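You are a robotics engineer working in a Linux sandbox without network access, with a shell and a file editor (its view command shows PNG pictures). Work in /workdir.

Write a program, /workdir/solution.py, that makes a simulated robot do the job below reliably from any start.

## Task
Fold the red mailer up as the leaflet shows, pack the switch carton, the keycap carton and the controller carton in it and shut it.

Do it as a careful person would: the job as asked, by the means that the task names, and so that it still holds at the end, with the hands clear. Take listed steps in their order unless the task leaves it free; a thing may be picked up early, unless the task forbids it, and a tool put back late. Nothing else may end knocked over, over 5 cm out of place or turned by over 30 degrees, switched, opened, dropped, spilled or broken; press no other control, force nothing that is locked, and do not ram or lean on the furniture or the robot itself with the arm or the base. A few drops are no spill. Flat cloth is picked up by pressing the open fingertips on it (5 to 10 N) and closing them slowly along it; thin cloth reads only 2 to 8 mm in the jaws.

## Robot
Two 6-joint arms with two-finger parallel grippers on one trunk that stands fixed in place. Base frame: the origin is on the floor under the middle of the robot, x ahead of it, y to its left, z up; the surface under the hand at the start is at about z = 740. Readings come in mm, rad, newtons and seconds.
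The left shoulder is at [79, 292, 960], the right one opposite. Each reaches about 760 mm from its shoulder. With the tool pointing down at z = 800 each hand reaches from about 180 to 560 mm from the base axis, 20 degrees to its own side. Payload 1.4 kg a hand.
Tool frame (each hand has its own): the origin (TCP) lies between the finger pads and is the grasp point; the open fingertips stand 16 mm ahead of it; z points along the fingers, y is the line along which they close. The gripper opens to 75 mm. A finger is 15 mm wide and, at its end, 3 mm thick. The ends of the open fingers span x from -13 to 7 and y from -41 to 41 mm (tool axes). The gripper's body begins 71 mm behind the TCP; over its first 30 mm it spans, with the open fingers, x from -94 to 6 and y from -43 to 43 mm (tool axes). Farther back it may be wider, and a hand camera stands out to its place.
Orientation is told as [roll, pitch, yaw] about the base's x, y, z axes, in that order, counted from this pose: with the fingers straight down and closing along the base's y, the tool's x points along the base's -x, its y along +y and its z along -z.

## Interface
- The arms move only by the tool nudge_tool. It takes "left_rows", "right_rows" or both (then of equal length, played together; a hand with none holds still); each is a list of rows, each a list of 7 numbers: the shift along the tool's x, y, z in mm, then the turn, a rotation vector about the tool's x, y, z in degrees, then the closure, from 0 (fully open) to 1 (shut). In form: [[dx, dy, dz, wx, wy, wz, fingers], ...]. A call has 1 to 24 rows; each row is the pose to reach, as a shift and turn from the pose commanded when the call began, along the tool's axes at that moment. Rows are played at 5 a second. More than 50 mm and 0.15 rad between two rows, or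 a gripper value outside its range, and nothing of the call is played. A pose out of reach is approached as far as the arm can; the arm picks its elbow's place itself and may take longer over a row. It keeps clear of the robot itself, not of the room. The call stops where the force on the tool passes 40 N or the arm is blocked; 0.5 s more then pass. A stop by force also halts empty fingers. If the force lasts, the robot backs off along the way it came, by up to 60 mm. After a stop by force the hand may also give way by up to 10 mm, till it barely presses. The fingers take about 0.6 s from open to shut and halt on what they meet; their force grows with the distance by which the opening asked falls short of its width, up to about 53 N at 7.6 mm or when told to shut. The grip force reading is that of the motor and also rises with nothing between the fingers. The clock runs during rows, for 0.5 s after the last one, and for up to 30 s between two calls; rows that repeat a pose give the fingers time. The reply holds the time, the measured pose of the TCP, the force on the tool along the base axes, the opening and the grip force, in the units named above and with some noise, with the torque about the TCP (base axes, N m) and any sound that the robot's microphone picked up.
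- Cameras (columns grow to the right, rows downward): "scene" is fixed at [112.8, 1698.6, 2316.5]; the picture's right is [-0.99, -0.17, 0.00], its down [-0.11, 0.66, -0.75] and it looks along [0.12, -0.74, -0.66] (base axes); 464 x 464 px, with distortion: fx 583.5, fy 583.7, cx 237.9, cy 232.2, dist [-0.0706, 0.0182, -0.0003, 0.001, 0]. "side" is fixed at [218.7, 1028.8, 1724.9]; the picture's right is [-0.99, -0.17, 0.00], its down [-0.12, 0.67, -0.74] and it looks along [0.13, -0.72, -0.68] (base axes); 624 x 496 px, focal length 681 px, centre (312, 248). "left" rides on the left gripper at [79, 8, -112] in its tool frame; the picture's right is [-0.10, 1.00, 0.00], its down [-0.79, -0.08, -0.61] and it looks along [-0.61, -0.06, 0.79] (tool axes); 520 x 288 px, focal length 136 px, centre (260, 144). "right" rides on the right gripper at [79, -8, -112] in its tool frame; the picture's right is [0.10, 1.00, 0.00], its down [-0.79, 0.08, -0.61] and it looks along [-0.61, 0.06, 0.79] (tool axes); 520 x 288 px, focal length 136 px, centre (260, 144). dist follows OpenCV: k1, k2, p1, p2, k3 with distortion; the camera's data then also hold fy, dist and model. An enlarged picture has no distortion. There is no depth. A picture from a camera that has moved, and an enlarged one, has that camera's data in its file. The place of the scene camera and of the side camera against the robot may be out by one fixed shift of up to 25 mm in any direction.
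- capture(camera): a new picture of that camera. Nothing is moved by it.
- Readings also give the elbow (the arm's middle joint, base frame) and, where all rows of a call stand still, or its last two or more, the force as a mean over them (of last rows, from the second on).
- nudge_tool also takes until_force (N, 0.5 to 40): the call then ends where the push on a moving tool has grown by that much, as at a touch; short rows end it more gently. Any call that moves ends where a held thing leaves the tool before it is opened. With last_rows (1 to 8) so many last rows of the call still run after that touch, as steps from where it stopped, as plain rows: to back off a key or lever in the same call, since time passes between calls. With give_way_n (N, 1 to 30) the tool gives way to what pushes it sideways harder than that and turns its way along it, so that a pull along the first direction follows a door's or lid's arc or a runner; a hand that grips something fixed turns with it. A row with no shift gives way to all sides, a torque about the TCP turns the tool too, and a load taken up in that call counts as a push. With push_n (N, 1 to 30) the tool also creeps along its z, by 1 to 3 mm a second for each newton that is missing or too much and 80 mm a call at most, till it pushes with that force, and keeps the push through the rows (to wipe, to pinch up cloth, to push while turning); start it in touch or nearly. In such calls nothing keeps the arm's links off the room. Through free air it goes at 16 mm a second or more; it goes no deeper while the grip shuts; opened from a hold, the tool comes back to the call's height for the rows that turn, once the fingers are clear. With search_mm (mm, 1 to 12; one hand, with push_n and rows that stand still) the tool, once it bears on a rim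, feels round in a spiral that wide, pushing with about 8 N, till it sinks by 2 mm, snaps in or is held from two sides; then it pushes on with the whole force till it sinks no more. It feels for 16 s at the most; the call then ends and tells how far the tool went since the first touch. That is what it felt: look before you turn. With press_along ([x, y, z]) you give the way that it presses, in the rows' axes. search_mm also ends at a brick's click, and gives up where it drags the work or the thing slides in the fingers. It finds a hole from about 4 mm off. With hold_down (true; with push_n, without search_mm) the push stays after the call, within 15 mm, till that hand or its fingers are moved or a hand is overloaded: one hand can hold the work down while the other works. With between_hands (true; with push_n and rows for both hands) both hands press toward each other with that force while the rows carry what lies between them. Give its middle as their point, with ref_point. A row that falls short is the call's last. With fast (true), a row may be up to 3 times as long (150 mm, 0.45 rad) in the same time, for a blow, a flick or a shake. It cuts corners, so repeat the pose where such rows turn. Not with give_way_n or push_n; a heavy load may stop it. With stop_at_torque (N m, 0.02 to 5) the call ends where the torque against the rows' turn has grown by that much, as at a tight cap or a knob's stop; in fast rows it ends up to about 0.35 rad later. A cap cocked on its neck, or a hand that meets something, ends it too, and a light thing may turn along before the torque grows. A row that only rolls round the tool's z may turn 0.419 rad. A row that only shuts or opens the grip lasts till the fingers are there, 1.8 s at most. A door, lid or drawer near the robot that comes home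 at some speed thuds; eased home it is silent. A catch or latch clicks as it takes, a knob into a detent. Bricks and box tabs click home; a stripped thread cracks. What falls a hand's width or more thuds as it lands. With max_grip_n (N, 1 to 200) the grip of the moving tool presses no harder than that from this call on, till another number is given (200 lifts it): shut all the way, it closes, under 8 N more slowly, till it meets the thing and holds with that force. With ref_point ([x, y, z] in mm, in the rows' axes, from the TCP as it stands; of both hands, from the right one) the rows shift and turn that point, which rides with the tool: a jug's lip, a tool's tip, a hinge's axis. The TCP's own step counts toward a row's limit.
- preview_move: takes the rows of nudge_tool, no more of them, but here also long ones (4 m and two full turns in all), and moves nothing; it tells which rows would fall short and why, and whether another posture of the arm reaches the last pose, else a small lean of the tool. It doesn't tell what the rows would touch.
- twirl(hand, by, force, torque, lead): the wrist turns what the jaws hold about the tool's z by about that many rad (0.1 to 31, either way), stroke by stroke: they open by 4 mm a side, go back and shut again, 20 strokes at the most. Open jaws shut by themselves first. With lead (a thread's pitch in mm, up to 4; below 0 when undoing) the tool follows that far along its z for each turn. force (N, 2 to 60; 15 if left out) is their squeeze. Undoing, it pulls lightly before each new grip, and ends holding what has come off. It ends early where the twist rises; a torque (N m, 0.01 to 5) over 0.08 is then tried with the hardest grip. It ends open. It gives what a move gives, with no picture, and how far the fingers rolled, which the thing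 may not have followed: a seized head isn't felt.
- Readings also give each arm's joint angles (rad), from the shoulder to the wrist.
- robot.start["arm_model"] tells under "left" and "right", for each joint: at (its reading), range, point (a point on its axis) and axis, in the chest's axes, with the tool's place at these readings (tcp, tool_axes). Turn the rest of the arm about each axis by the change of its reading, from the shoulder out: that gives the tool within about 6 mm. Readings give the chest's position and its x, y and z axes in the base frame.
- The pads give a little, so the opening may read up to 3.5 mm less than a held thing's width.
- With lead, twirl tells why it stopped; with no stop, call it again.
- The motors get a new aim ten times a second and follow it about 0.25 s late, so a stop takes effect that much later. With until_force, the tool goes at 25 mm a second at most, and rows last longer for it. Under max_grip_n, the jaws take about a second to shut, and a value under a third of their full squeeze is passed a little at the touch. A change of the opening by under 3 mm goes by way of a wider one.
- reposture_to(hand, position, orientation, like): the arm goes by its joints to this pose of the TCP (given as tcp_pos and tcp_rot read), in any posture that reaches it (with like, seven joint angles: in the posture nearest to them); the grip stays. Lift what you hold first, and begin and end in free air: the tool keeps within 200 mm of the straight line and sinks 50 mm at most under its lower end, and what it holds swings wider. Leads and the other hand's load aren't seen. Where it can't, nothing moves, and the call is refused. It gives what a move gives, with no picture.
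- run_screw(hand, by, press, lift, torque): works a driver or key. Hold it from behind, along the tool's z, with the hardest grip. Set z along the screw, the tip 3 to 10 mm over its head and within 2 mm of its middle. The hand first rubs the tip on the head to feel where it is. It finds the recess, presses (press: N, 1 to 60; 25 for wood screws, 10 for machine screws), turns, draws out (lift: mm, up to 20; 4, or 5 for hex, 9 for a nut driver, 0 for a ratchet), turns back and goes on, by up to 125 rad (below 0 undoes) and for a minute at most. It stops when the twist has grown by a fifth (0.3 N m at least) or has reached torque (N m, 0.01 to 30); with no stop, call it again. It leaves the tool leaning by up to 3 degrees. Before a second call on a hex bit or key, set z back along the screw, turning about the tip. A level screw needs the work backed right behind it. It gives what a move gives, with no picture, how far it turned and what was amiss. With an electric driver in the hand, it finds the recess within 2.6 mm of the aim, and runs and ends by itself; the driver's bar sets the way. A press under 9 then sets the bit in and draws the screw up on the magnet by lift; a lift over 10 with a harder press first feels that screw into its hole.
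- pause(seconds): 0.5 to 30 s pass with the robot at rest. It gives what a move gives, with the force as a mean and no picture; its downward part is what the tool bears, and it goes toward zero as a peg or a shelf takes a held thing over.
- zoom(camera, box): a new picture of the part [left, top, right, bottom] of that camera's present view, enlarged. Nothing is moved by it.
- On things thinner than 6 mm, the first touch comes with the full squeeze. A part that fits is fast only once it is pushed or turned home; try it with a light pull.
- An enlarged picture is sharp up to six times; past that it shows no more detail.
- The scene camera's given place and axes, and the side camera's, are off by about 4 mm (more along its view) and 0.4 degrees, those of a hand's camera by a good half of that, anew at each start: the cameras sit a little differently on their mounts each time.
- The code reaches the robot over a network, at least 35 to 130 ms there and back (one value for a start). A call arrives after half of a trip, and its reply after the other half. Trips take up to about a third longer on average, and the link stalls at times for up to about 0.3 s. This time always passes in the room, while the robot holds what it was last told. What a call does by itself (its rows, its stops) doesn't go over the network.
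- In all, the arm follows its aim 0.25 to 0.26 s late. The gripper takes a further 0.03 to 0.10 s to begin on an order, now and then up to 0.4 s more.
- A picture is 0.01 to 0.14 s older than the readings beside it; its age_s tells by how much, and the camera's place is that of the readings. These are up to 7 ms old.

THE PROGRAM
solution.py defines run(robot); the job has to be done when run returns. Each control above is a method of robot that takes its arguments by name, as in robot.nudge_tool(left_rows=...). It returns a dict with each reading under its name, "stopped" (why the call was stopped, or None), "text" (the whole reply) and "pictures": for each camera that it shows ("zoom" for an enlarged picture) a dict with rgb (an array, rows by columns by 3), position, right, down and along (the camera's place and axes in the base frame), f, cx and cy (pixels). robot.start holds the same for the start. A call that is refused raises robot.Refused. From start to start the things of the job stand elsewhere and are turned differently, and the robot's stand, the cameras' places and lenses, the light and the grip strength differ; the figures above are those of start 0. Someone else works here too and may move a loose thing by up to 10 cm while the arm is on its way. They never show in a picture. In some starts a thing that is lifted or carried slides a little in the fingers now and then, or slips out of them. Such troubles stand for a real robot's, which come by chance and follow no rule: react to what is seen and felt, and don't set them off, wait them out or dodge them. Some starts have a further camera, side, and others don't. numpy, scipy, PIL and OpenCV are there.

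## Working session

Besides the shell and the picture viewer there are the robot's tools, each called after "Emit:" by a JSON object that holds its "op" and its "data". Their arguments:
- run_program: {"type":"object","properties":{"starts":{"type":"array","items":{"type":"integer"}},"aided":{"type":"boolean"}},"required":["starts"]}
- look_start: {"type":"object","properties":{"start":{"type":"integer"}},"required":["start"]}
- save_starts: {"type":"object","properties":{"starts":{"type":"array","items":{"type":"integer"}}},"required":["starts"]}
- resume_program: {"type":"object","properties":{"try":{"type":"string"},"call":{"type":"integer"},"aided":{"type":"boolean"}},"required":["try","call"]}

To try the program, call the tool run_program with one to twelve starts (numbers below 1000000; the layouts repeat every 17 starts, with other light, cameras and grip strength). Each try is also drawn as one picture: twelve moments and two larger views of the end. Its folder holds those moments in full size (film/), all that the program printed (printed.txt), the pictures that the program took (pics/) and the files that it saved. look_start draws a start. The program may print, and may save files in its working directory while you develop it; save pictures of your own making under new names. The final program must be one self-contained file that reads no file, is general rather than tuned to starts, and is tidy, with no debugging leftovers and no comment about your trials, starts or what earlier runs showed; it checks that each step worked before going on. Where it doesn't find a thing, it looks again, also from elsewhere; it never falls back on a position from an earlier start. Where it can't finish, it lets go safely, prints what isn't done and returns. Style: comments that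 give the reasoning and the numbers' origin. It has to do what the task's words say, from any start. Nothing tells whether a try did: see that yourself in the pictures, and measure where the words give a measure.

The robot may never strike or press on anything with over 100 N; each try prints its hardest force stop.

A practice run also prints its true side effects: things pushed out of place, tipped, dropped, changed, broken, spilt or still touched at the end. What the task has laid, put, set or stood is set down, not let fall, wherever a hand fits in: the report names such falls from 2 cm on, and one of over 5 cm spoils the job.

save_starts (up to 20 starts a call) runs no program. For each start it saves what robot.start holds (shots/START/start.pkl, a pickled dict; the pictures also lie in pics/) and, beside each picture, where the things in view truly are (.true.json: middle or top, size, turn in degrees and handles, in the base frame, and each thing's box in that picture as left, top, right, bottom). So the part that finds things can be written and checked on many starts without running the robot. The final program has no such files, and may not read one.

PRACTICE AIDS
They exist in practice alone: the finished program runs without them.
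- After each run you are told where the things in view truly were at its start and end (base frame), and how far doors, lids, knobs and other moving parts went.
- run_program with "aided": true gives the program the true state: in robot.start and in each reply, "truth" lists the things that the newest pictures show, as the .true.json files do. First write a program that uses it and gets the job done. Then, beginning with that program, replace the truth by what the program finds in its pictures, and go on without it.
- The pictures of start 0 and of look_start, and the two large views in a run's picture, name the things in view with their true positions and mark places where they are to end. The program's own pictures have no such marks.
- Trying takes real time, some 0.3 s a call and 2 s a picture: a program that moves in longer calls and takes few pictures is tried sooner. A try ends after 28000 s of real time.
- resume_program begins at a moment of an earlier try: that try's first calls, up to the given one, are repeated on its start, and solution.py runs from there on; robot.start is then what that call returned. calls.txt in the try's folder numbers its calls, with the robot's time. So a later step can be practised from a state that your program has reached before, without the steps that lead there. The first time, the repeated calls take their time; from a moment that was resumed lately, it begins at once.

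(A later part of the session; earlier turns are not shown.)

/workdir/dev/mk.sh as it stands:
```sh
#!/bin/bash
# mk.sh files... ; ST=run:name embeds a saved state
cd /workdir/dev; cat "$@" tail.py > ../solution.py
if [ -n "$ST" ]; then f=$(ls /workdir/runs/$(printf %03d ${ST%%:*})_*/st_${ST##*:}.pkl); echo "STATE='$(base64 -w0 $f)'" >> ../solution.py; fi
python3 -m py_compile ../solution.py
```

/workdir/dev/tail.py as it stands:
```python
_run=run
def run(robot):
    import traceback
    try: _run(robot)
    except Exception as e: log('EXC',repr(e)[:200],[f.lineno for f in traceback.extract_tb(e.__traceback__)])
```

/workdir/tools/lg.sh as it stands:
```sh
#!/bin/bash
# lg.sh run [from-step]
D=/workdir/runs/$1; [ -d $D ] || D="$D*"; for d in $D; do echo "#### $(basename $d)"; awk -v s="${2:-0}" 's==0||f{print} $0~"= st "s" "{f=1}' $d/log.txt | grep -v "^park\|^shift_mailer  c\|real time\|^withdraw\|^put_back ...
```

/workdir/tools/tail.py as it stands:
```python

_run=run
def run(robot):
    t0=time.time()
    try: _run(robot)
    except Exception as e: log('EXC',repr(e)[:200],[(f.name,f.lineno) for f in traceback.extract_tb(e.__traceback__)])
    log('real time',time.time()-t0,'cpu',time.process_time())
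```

Emit:
{"op": "resume_program", "data": {"try": "102_start200", "call": 228, "aided": true}}

```text
start 200: the program ran to its end; ended at 637 s after 127 calls; force stops 0; side effects: order keycaps was dropped, not set down; keycap carton was let fall 8 cm into its place; picture: runs/111_start200/film.png
truly, at the start (base frame, mm): red mailer middle [303.0, 30.0, 741.0], turned -76.0 degrees; switch carton middle [605.0, 250.0, 749.0], turned 71.0 degrees; red mailer inside top [307.0, 31.0, 743.0], turned -76.0 degrees; keycap carton middle [465.0, -274.0, 748.0], turned 127.0 degrees; controller carton middle [263.0, -231.0, 748.0], turned -102.0 degrees; red mailer right inner wall middle [349.0, -150.0, 741.0], turned to -0.0 degrees (shut 90.0, open 0.0); red mailer left outer wall middle [273.0, 149.0, 741.0], turned to -0.0 degrees (shut 90.0, open 0.0); red mailer left back ear middle [352.0, 159.0, 741.0], turned to 0.0 degrees (shut 90.0, open 0.0); red mailer right wall top middle [341.0, -120.0, 741.0], turned to -0.0 degrees (shut 90.0, open 0.0); red mailer left wall top middle [265.0, 180.0, 741.0], turned to -0.0 degrees (shut 90.0, open 0.0); red mailer back wall middle [381.0, 50.0, 741.0], turned to -0.0 degrees (shut 90.0, open 0.0); red mailer right outer wall middle [333.0, -89.0, 741.0], turned to -0.0 degrees (shut 90.0, open 0.0); red mailer left front ear middle [199.0, 120.0, 741.0], turned to -0.0 degrees (shut 90.0, open 0.0); red mailer left inner wall middle [257.0, 211.0, 741.0], turned to -0.0 degrees (shut 90.0, open 0.0); red mailer front wall middle [225.0, 11.0, 741.0], turned to 0.0 degrees (shut 90.0, open 0.0); red mailer left lid wing middle [432.0, 169.0, 741.0], turned to 0.0 degrees (shut 90.0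, open 0.0)
truly, at the end (base frame, mm): red mailer middle [436.0, 1.0, 741.0], turned -89.0 degrees; switch carton middle [444.0, 57.0, 762.0], turned 1.0 degrees; red mailer inside top [440.0, 1.0, 743.0], turned -89.0 degrees; keycap carton middle [441.0, -55.0, 751.0], turned -176.0 degrees; controller carton middle [440.0, 0.0, 751.0], turned -179.0 degrees; red mailer left lid wing middle [489.0, 105.0, 850.0], turned to -0.8 degrees (shut 90.0, open 0.0); red mailer right lid wing middle [492.0, -101.0, 850.0], turned to 0.1 degrees (shut 90.0, open 0.0); red mailer left wall top middle [434.0, 91.0, 800.0], turned to 86.6 degrees (shut 90.0, open 0.0); red mailer right wall top middle [438.0, -89.0, 800.0], turned to 84.7 degrees (shut 90.0, open 0.0); red mailer left outer wall middle [434.0, 95.0, 771.0], turned to 89.5 degrees (shut 90.0, open 0.0); red mailer left front ear middle [402.0, 91.0, 771.0], turned to 89.4 degrees (shut 90.0, open 0.0); red mailer left inner wall middle [435.0, 87.0, 772.0], turned to 92.7 degrees (shut 90.0, open 0.0); red mailer right front ear middle [406.0, -90.0, 771.0], turned to 89.4 degrees (shut 90.0, open 0.0); red mailer right outer wall middle [438.0, -92.0, 771.0], turned to 89.5 degrees (shut 90.0, open 0.0); red mailer right inner wall middle [438.0, -85.0, 772.0], turned to 94.5 degrees (shut 90.0, open 0.0); red mailer tuck flap middle [493.0, 2.0, 925.0], turned to -0.9 degrees (shut 90.0, open 0.0)
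truly, parts that move: red mailer right inner wall turns from 90 (shut) to 0 (open) degrees: -0 at the start, -0 to 94.5 on the way, 94.5 at the end; red mailer left outer wall turns from 90 (shut) to 0 (open) degrees: -0 at the start, -0 to 89.5 on the way, 89.5 at the end; red mailer left back ear turns from 90 (shut) to 0 (open) degrees: 0 at the start, 0 to 89.4 on the way, 89.4 at the end; red mailer right wall top turns from 90 (shut) to 0 (open) degrees: -0 at the start, -0 to 84.8 on the way, 84.7 at the end; red mailer left wall top turns from 90 (shut) to 0 (open) degrees: -0 at the start, -0 to 86.7 on the way, 86.6 at the end; red mailer back wall turns from 90 (shut) to 0 (open) degrees: -0 at the start, -0 to 89.1 on the way, 89 at the end; red mailer right outer wall turns from 90 (shut) to 0 (open) degrees: -0 at the start, -0 to 89.5 on the way, 89.5 at the end; red mailer left front ear turns from 90 (shut) to 0 (open) degrees: -0 at the start, -0 to 89.4 on the way, 89.4 at the end
While trying to pack the switch carton: the held thing left the tool
While putting the switch carton back: the switch carton slipped out
While trying to pack the keycap carton: the held thing left the tool
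While putting the keycap carton back: the keycap carton slipped out
While trying to pack the controller carton: the held thing left the tool
While putting the controller carton back: the controller carton slipped out
```

```bash
cd /workdir; tools/lg.sh 111
```

```text
#### 111_start200

pick switch c231 p25 g62 w37.5 s 474 376 (7 -4 -1)
DROP switch 5
XX pack switch call 234 Slipped(the held thing left the tool) > c246 [0.032 @435 2 -90 rw=7/0
  in_tray False switch uvz [-113.  -15.   19. yaw -4 tilt 90
survey  c255 s 425 101 (5 -18 4)
slide_nearer switch c256 
pick switch c263 p25 g62 w18.7 s 415 244 (-5 -2 -1)
pack switch c268  > c271 [0.026 @436 -3 -90 rw=7/0
  in_tray True switch uvz [-56.   9.  22. yaw 0 tilt 90 [st12
pick keycap c276 p25 g64 w38.9 k 480 -377 (0 -3 -1) <278 thud>
DROP keycap 6
XX pack keycap call 279 Slipped(the held thing left the tool) > c291 [0.027 @436 -3 -90 rw=7/0
  in_tray False keycap uvz [ 45. -11.  11. yaw -1 tilt 0
take_out keycap c299 
pick keycap c304 p25 g64 w37.6 k 409 -233 (-1 -4 0)
pack keycap c309  > c312 [0.028 @436 -3 -90 rw=7/0
  in_tray True keycap uvz [52.  3. 11. yaw 1 tilt 0 [st13
pick controller c317 p25 g56 w31.0 c 374 -375 (-1 -1 -1)
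DROP controller 6
XX pack controller call 320 Slipped(the held thing left the tool) > c332 [0.027 @436 -4 -89 rw=7/0
  in_tray False controller uvz [ 58. -17.  27. yaw 0 tilt 0
take_out controller c340 
pick controller c345 p25 g56 w31.0 c 404 -234 (-2 -3 0)
pack controller c350  > c353 [0.026 @436 -3 -89 rw=7/0
  in_tray True controller uvz [ 1.  4. 11. yaw 0 tilt 0 [st14
  in_tray True switch uvz [-56.   9.  22. yaw 0 tilt 90
  in_tray True keycap uvz [56.  4. 11. yaw 3 tilt 0
  in_tray True controller uvz [ 1.  4. 11. yaw 0 tilt 0
EXC SystemError(until) [(run, 1925), (run, 1918), (go_on, 1904), (carry_out, 1901)
```

```bash
cd /workdir; awk 'length>120' src/*.py; wc -l src/*.py; cat tools/mk.sh
```

```text
  120 src/a_base.py
  287 src/b_arm.py
   82 src/c_model.py
  170 src/d_see.py
  101 src/e_cal.py
  142 src/f_look.py
  227 src/g_cartons.py
  318 src/h_tray.py
   85 src/i_pack.py
  145 src/j_lid.py
   95 src/k_main.py
 1772 total
#!/bin/bash
# mk.sh [experiment.py [run:state ...]] ; no argument: the final program
cd /workdir
if [ -z "$1" ]; then cat src/*.py > solution.py; else
cat src/*.py tools/hooks.py tools/trace.py tools/$1 tools/tail.py > solution.py; shift
if [ -n "$1" ]; then s=""; for a in "$@"; do s="$s $(base64 -w0 runs/${a%%:*}/st_${a##*:}.pkl)"; done; echo "STATE='$s'" >> solution.py; fi; fi
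python3 -m py_compile solution.py
```

```bash
cd /workdir; cat src/i_pack.py
```

```text
# ----------------------------------------------------------------------------------------- packing
# Where across the tray each carton goes. The thick fingers fit between the side walls only within
# 40 mm of the middle, or within 55 mm if they lean 12 degrees toward it. The last carton needs a gap
# of 48 mm for itself and the fingers; this leaves it 62, and 14 mm on each side for the wings.

BERTHS = {'switch': -51, 'keycap': 50, 'controller': -1}
PACKING_PITCH = 25      # keeps the fingers' back off the lid and their front off the front wall
# As near to the standing lid as the upright hand may go; the front wall hides least from there.
ABOVE_TRAY = Way((0, -56, 110), held(), gap=FULL_GAP)


def patch_in_tray(rig, shots, name):
    """The length of the longest patch of a carton's colour between the walls, and where across them it lies."""
    u, v = np.meshgrid(np.arange(-84, 85, 2.0), np.arange(-48, 49, 2.0))
    points = apply(rig.box, np.dstack([u, v, np.full_like(u, CARD + SIZES[name][2])]))
    beside = apply(rig.box, np.dstack([u + 130 * np.sign(u), v, 0 * u]))
    seen = np.zeros(u.shape, 'u1')
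    for shot in shots:
        bare = shot.at(shot.background, beside) > 0.9
        if bare.sum() > 100:
            table = np.log(np.median(shot.at(shot.rgb, beside)[bare], 0) + 3)
            seen |= shot.at(carton_pixels(shot, name, table)[0], points) > 0.5
    seen = cv2.morphologyEx(seen, cv2.MORPH_OPEN, np.ones((5, 5), 'u1'))
    outlines = cv2.findContours(seen, cv2.RETR_EXTERNAL, cv2.CHAIN_APPROX_NONE)[0]
    rectangles = map(cv2.minAreaRect, outlines)
    return max([(2 * max(sides) + 2, u[0, 0] + 2 * centre[0]) for centre, sides, _ in rectangles], default=(0, 0))


def in_tray(rig, name):
    """The key that is printed on the blue carton is as white as the controller carton, but it is only
    30 mm long even when blurred, while a carton shows 54 mm or more."""
    return patch_in_tray(rig, rig.shots, name)[0] > 40


def packed(rig, name):
    return name in rig.seated and in_tray(rig, name)


def over(u, above, v=5, gap=None):
    """The fingers round a carton in the tray, above it or beside it."""
    lean = -12 * np.sign(u) if 25 < abs(u) < 84 else 0
    return shifted(grip_on(PACKING_PITCH, lean, above, gap), (u, v, 0))


def take_out(rig, name):
    """Take out a carton that has slipped into the tray: it may lie where the tuck comes, or on another one."""
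    hand, gap = 'left' if BERTHS[name] < -25 else 'right', SIZES[name][0] + 24
    rig.move(hand, shifted(ABOVE_TRAY, (150, 0, 10)), ABOVE_TRAY, ABOVE_TRAY)
    across = patch_in_tray(rig, [rig.shot(hand)], name)[1]
    floor = CARD + max([SIZES[other][2] for other in rig.seated
                        if abs(BERTHS[other] - across) < (SIZES[other][0] + gap) / 2], default=0)
    u = np.clip(across * SIDE[hand], gap / 2 - 79, 79 - gap / 2)        # the outer finger stays inside the wall
    rig.seated.add(name)        # if the fingers cannot get at it, it stays as it lies
    rig.move(hand, over(u, 85, -25, gap), *[over(u, above, 0) for above in (70, 45, floor + 10, floor, floor)])
    rig.grip([hand], 0, 20)
    if not 12 < rig.width(hand) < SIZES[name][0] + 4:
        raise Trouble(f'the fingers cannot get at the {name} carton')
    rig.seated.remove(name)
    rig.carrying = Grip(hand, name, rig.box @ pose([230 * SIDE[hand], -20, 0]), PACKING_PITCH, gap)
    rig.move(hand, over(u, 40), over(u, 70), over(u, HIGH, -10), over(150, HIGH, -20), over(230, 60, -20))
    set_down(rig, rig.carrying.frame)


def pack(rig, name):
    """Set a carton down in the tray, lengthwise, and clear of where the tuck and the wings will come."""
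    rig.seated.discard(name)
    if name not in rig.cartons and in_tray(rig, name):
        take_out(rig, name)
    hand = pick(rig, name, [PACKING_PITCH]).hand
    berth = BERTHS[name] * SIDE[hand]
    rig.move(hand, over(180, LOW, -20))
    check_held(rig)
    rig.move(hand, over(150, HIGH, -20), over(berth, HIGH, -10), over(berth, 70), over(berth, 70))
    check_held(rig)
    rig.move(hand, *[over(berth, above) for above in (50, 30, 15, 6, CARD, CARD)])
    check_held(rig)
    if rig.lag(hand)[2] < -7:
        raise Trouble(f'the {name} carton caught on something')
    rig.grip([hand], rig.width(hand) + 7)
    del rig.cartons[name]
    rig.seated.add(name)
    rig.carrying = None
    rig.move(hand, over(berth, 30), over(berth, 70), over(berth, 85, -25), over(150, 95, -25))
```

```bash
cd /workdir; cat src/g_cartons.py
```

```text
# ------------------------------------------------------------------------------------- the cartons
# A carton's frame is laid like the mailer's: u across it, v along it.

SIZES = {'switch': (38, 80, 19), 'keycap': (40, 80, 16), 'controller': (32, 60, 16)}
# The hand's outermost points (camera, rails, motor) and the corner of the robot's own shelf, with room.
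HAND_HULL = np.array([[107, 0, -122], [88, 0, -103], *product((-94, 6), (-43, 43), (-71, -94)), [-74, 0, -160]])
SHELF_X, SHELF_Z = 190, 862
SURVEY_VIEWS = (Way((380, 270, 170), held(), gap=0), Way((350, 480, 150), held(0, 15)),
                Way((240, 400, 170), held(10, 15)))
# Beside the work and clear of the hands, in easy reach for packing: (x, distance from the middle).
PARKING = list(product((480, 370, 425), (375, 425)))
# How high a carton is carried over the other cartons, and over the 62 mm walls even if it sags in the fingers.
LOW, HIGH = 26, 96
# How a carton is taken: `gap` is the opening on the way down, or 0 for a fingertip on its top.
Grip = namedtuple('Grip', 'hand name frame pitch gap')


def carton_pixels(shot, name, table):
    """Which pixels have a carton's colour, and which tell anything at all (black ones don't).

    Blue against red, as a logarithm and counted from the table's own, is -1.3 for the yellow
    carton, 1.2 for the blue one and 0.2 for the white one."""
    R, G, B = (np.log(cv2.GaussianBlur(shot.rgb, (0, 0), 0.7) + 3) - table).transpose(2, 0, 1)
    own = {'switch': (B - R < -0.45) & (G - R > -0.4), 'keycap': B - R > 0.55,
           'controller': (B - R > 0.09) & (B - R < 0.5)}[name]
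    known = np.maximum(R, B) > -0.85
    return own & known, known


def match_carton(shots, name, size, doubted, middle=(420, 0), reach=(300, 520), mm=2.5):
    """A carton's pose from its patch in a top view, or None; patches at `doubted` places come last.

    The view is laid at half the carton's height: a slanted look then widens the patch alike to both
    sides, by up to that height."""
    width, length, height = size
    x, y = np.meshgrid(*[centre + np.arange(-half, half, mm) for centre, half in zip(middle, reach)])
    points, votes = np.dstack([x, y, np.full_like(x, TABLE + height / 2)]), 0
    for shot in shots:
        bare = (shot.at(shot.background, points) > 0.9) & (x > 280) & (x < max(560, middle[0] + 60))
        if bare.sum() > 100:
            table = np.log(np.median(shot.at(shot.rgb, points)[bare], 0) + 3)
            own, known = carton_pixels(shot, name, table)
            distance = np.linalg.norm(points - shot.camera[:3, 3], axis=2) / 300
            votes = votes + shot.at(2.0 * own - known, points) / distance ** 4
    patches = np.atleast_2d(votes > 0).astype('u1')
    for operation, span in ((cv2.MORPH_CLOSE, 8), (cv2.MORPH_OPEN, 5)):     # bridge the print, then drop specks
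        patches = cv2.morphologyEx(patches, operation, np.ones((int(span / mm) | 1,) * 2, 'u1'))
    best, found = np.inf, None
    for outline in cv2.findContours(patches, cv2.RETR_EXTERNAL, cv2.CHAIN_APPROX_NONE)[0]:
        centre, sides, angle = cv2.minAreaRect(outline)
        if min(sides) > 2:
            place, spans = np.array([x[0, 0], y[0, 0]]) + mm * np.array(centre), (np.sort(sides) + 1) * mm
            likely = np.clip(spans, (width + 3, length + 3), (width + height, length + height))
            unlike = 1.5 * np.abs(np.log(spans / likely)).sum() + 1 - cv2.contourArea(outline) / np.prod(sides)
            rank = unlike + sum(np.linalg.norm(place - other) < 30 for other in doubted)
            if unlike < 0.7 and rank < best:
                best, found = rank, on_table(*place, angle + 90 * (sides[0] > sides[1]))
    return found


def find_carton(rig, shots, name, **view):
    """A carton's pose, or None. One that has fallen may stand on its side."""
    carton = match_carton(shots, name, SIZES[name], rig.doubted, **view)
    if carton is None and name in rig.fallen:
        carton = match_carton(shots, name, SIZES[name][::-1], rig.doubted, **view)
    return carton


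def survey(rig, names):
    """Look over the table from several places for these cartons. They are a little different each time."""
    aside = 20 * (len(rig.doubted) % 3 - 1)
    shots = [shot for way in SURVEY_VIEWS for shot in shots_from(rig, shifted(way, (aside, 0, aside)), AHEAD)]
    for name in names:
        carton = find_carton(rig, shots, name)
        if carton is not None:
            rig.cartons[name] = carton


def usable(rig, hand, way, frame, bend=0.7):
    """Whether a waypoint keeps the hand off the shelf, the joints off their limits and the elbow bent.
    A bend of 0.7 rad leaves 30 mm of reach to spare: a carton seen from near may lie a little elsewhere."""
    arm, T = rig.arm[hand], rig.resolve(hand, way, frame).pose
    hull = apply(T, HAND_HULL)
    if ((hull[:, 0] < SHELF_X) & (hull[:, 2] < SHELF_Z)).any():
        return False
    q, miss = arm.readings_for(T, arm.chain.at)
    return miss < 1 and np.minimum(q - arm.chain.low, arm.chain.high - q).min() > 0.1 and q[2] > bend


def grip_on(pitch, lean=0, above=0, gap=None):
    """The fingers across a carton, their ends 4 mm over the table. Pitched fingers are set back so
    that they cross the middle of its sides; leaning ones are raised for the lower finger's sake."""
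    return Way((0, -26 * sin(pitch), 4 + 22 * sin(abs(lean)) + above), held(lean, pitch), gap=gap)


def hand_for(carton):
    return 'left' if carton[1, 3] > 0 else 'right'


def choose_grip(rig, name, carton, pitches):
    """The first way in which a hand can take a carton or else lay a fingertip on it, or None.

    Closing fingers turn a carton square to themselves, so they may come 20 degrees askew.
    A fingertip that is pitched by more than 37 degrees has too little hold on it.
    """
    hand = hand_for(carton)
    ends = sorted((carton, carton @ pose(R=rz(180))), key=lambda frame: -frame[0, 1])
    grips = [Grip(hand, name, end @ pose(R=rz(skew)), pitch, min(SIZES[name][0] + 24 + 0.6 * abs(skew), FULL_GAP))
             for skew, pitch, end in product((0, -20, 20), pitches, ends)]
    touches = [Grip(hand, name, on_table(*carton[:2, 3], -90), pitch, 0) for pitch in (-16, 0, 25, 37)]
    for bend, grip in product((0.7, 0.35), grips + touches):
        ways = [grip_on(grip.pitch, 0, z) if grip.gap else Way((0, 0, 10 + z), held(0, grip.pitch)) for z in (60, 0)]
        if all(usable(rig, hand, way, grip.frame, bend) for way in ways):
            return grip
    return None


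def slide_nearer(rig, name, turn):
    """Slide a carton under a fingertip, by up to 10 cm, toward where it can be taken whichever way it lies."""
    carton = rig.cartons[name]
    hand, frame, top = hand_for(carton), on_table(*carton[:2, 3], -90), np.array([0, 0, SIZES[name][2]])
    way = np.array([375 - abs(carton[1, 3]), 440 - carton[0, 3], 0])
    way *= min(1, 100 / np.linalg.norm(way))
    stroke = [sliding(top + share * way, turn, way, 5) for share in np.linspace(0.2, 1, 5)]
    rig.move(hand, Way(top + [20, -10, 60], turn, gap=0), *land(top, turn, 5), *stroke,
             Way(top + way, turn), Way(top + way + [0, 0, 45], turn), frame=frame)
    rig.cartons[name] = pose(frame[:3, :3] @ (way * [SIDE[hand], 1, 1])) @ carton


def by_the_wall(rig, name):
    """Whether a carton lies so near the finished tray that an open finger, 35 mm thick there, would meet it."""
    corners = apply(inv(rig.box), footprint(name, rig.cartons[name]))[:, :2]
    return bool(rig.pressed) and (np.abs(corners) < np.add((96, 55), 35)).all(1).any()


def look_closely(rig, name, pitches):
    """Hover over a carton and see it from near. Tell the grip, or None if it does not lie as expected."""
    carton = rig.cartons.pop(name)
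    grip = choose_grip(rig, name, carton, pitches)
    if grip:
        rig.swing(grip.hand, grip_on(grip.pitch, 0, 60, FULL_GAP), grip.frame)
        shot = rig.shot(grip.hand, [160, 10, 360, 170])
        seen = find_carton(rig, [shot], name, middle=carton[:2, 3], reach=(90, 90), mm=1)
        if seen is not None:
            rig.cartons[name] = seen = seen @ pose(R=rz(180 * (seen[:3, 0] @ carton[:3, 0] < 0)))
            return grip._replace(frame=seen @ inv(carton) @ grip.frame) if near(seen, carton, 25, 15) else None
    rig.doubted.append(carton[:2, 3])
    return None


def pick(rig, name, pitches):
    """Take a carton up, with a close look just before."""
    for _ in range(8):
        if name not in rig.cartons:
            survey(rig, [name])
        if name in rig.cartons and by_the_wall(rig, name):
            slide_nearer(rig, name, held(20, 25))
        grip = name in rig.cartons and look_closely(rig, name, pitches)
        if grip and not grip.gap:
            slide_nearer(rig, name, held(0, grip.pitch))
        elif grip:
            hand, _, frame, pitch, gap = grip
            rig.move(hand, *[grip_on(pitch, 0, above, gap) for above in (28, 12, 0, 0)], frame=frame)
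            rig.grip([hand], 0, 20)
            if 12 < rig.width(hand) < SIZES[name][0] + 6:
                rig.carrying = grip
                rig.move(hand, grip_on(pitch, 0, LOW), frame=frame)
                return grip
            rig.grip([hand], FULL_GAP)
            rig.move(hand, grip_on(pitch, 0, 60), frame=frame)
    raise Trouble(f'the {name} carton could not be found and picked up')


def check_held(rig):
    if rig.width(rig.carrying.hand) < 12:
        raise Trouble(f'the {rig.carrying.name} carton slipped out')


def set_down(rig, spot):
    hand, name, _, pitch, _ = rig.carrying
    rig.move(hand, *[grip_on(pitch, 0, above) for above in (LOW, 8, 1, 0)], frame=spot)
    check_held(rig)
    rig.grip([hand], rig.width(hand) + 16)
    rig.cartons[name], rig.carrying = spot, None
    rig.move(hand, grip_on(pitch, 0, 30), grip_on(pitch, 0, 60), frame=spot)


def put_back(rig):
    """After a mishap with a carton: set it down where it was taken or, if it is lost, forget where that was."""
    hand, name, frame, pitch, _ = rig.carrying
    try:
        rig.grip([hand], 0, 20)     # a stop halts the fingers, so they may stand open round nothing
        check_held(rig)
        rise = pose([0, 0, max(0, TABLE + HIGH + 4 - rig.arm[hand].tip()[2])])
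        rig.move(hand, Row(rise @ rig.arm[hand].true_pose(), np.zeros(6), None), grip_on(pitch, 0, HIGH), frame=frame)
        rig.resync(hand)
        set_down(rig, frame)
    except Trouble as trouble:
        print(f'While putting the {name} carton back: {trouble}')
        rig.cartons.pop(name, None)
        rig.fallen.add(name)
        rig.carrying = None


def footprint(name, carton):
    width, length, _ = SIZES[name]
    return apply(carton, [(u * width, v * length, 0) for u, v in product((-0.5, 0, 0.5), np.linspace(-0.5, 0.5, 5))])


def parked(rig, name):
    carton = rig.cartons.get(name, AHEAD)
    return 355 < carton[0, 3] < 500 and 360 < abs(carton[1, 3]) < 440 and abs(carton[0, 1]) > cos(20)


def park(rig, name):
    """Move a carton out of the way of the folding, to the first place that leaves room for the fingers."""
    hand, _, _, pitch, _ = pick(rig, name, (0, 12, 25, 37, 46))     # any flatter, the camera would meet the table
    others = np.vstack([apply(rig.box, place_rim(panel_poses(rig.fold).values(), RIM))]
                       + [footprint(other, carton) for other, carton in rig.cartons.items() if other != name])

    def room(spot):
        gaps = np.linalg.norm(footprint(name, spot)[:, None, :2] - others[:, :2], axis=2)
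        return min(gaps.min(), 25) if usable(rig, hand, grip_on(pitch, 0, 60), spot) else -1

    set_down(rig, max((on_table(x, -SIDE[hand] * y, -90) for x, y in PARKING), key=room))
```

```bash
cd /workdir; cat src/k_main.py
```

```text
# ---------------------------------------------------------------------------------------- the job

# `done` tells from the last look whether the step is needed; `ranges` bounds the creases that it moves;
# `place` is where the mailer has to lie for it.
Step = namedtuple('Step', 'title done act ranges place', defaults=(None,))
TRIES = 4
WORKPLACE = on_table(425, 0, -90)       # both hands reach all round the tray here


def recover(rig):
    if rig.carrying:
        put_back(rig)
    withdraw(rig)


def carry_out(rig, step, tries=TRIES):
    """Repeat a step till its result is seen."""
    for _ in range(tries):
        if step.done():
            return
        if step.place is not None and not near(rig.box, step.place, 16, 6):
            carry_out(rig, Step('bring the mailer to its place', lambda: near(rig.box, step.place, 10, 4),
                                partial(shift_mailer, rig, step.place), {}), 14)
        try:
            step.act()
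        except Trouble as trouble:
            print(f'While trying to {step.title}: {trouble}')
            recover(rig)
        look(rig, step.ranges)
    if not step.done():
        raise Trouble(f'could not {step.title}')


def plan(rig):
    """The steps in the leaflet's order, each with its test."""
    def past(least, *names):
        return lambda: all(rig.fold.get(name, 0) >= least for name in names)

    lid = {'back': (0, 96), 'lid': (-8, 16), 'right wing': (0, 24)}
    walls = {'front': (48, 96), 'back': (48, 96), 'lid': (-8, 8)}
    flaps = {'tuck': (0, 96), 'left wing': (0, 96), 'right wing': (0, 96)}
    for name in SIZES:
        yield Step(f'put the {name} carton aside', partial(parked, rig, name), partial(park, rig, name), {})
    # The flat lid reaches far, so the blank lies as near as the table's edge allows: it has lain that near before.
    nearest = apply(rig.box, RIM)[:, 0].min()
    yield Step('lift the back wall', past(55, 'back'), partial(lift_back, rig), lid,
               on_table(np.clip(nearest + 55, 290, 370), -20, -90))
    yield Step('lift the front wall', past(14, 'front'), partial(start_front, rig),
               {**lid, 'front': (0, 40)}, WORKPLACE)
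    yield Step('raise the front wall', past(77, 'front'), partial(raise_front, rig),
               {**walls, 'front': (0, 96)}, WORKPLACE)
    yield Step('raise the back wall', past(76, 'back'), partial(raise_back, rig), walls, WORKPLACE)
    for hand in ('right', 'left'):
        ears = f'{hand} front ear', f'{hand} back ear'
        yield Step(f'fold the {hand} ears in', past(74, *ears), partial(fold_ears, rig, hand),
                   {**walls, **dict.fromkeys(ears, (0, 96))}, WORKPLACE)
    for hand in ('right', 'left'):
        yield Step(f'roll the {hand} side wall', partial(side_done, rig, hand), partial(roll_side, rig, hand),
                   {**walls, **{f'{hand} {name}': (0, 104) for name in ('outer', 'top', 'inner')}}, WORKPLACE)
    for verb, name in product(('pack', 'make sure of'), BERTHS):    # all three are seen once more before the lid
        yield Step(f'{verb} the {name} carton', partial(packed, rig, name), partial(pack, rig, name), {}, WORKPLACE)
    yield Step('fold the tuck', past(40, 'tuck'), partial(fold_tuck, rig), {**flaps, 'lid': (-8, 16)}, WORKPLACE)
    wings = 'left wing', 'right wing'
    yield Step('lead the wings in', lambda: past(78, *wings)() and ajar_of(rig) < 58, partial(lead_wings_in, rig),
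               {'lid': (0, 96), **flaps})
    # Outside the walls, tuck and wings would spring back to 60 degrees. A flush lid reads -1.
    inside, closing = past(78, 'tuck', *wings), {'front': (80, 88), 'lid': (0, 96), **flaps}
    yield Step('lead the tuck in', lambda: inside() and ajar_of(rig) < 20, partial(lead_tuck_in, rig), closing)
    yield Step('press the lid home', lambda: inside() and ajar_of(rig) < 2, partial(press_lid, rig), closing)


def get_bearings(rig):
    for _ in range(TRIES):
        try:
            calibrate(rig)
            survey(rig, SIZES)
            return
        except Trouble as trouble:
            print(f'While looking round: {trouble}')
    raise Trouble('the mailer was not found')


def run(robot):
    rig, steps = Rig(robot), None
    try:
        get_bearings(rig)
        steps = list(plan(rig))
        while steps:
            carry_out(rig, steps[0])
            steps.pop(0)
        print('The mailer is folded, packed and shut.')
    except Trouble as trouble:
        print(f'Stopped: {trouble}. Not done:', '; '.join(step.title for step in steps) if steps else 'the whole job')
        with suppress(Trouble):
            recover(rig)
```

```bash
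cd /workdir; tools/mk.sh; cp solution.py dev/final_112.py; rm -rf dev/src_112; cp -r src dev/src_112; wc -l solution.py; grep -n "truth\|open(\|pickle\|STATE" solution.py; python3 -m pyflakes solution.py 2>/dev/null | head
```

```text
1772 solution.py
```

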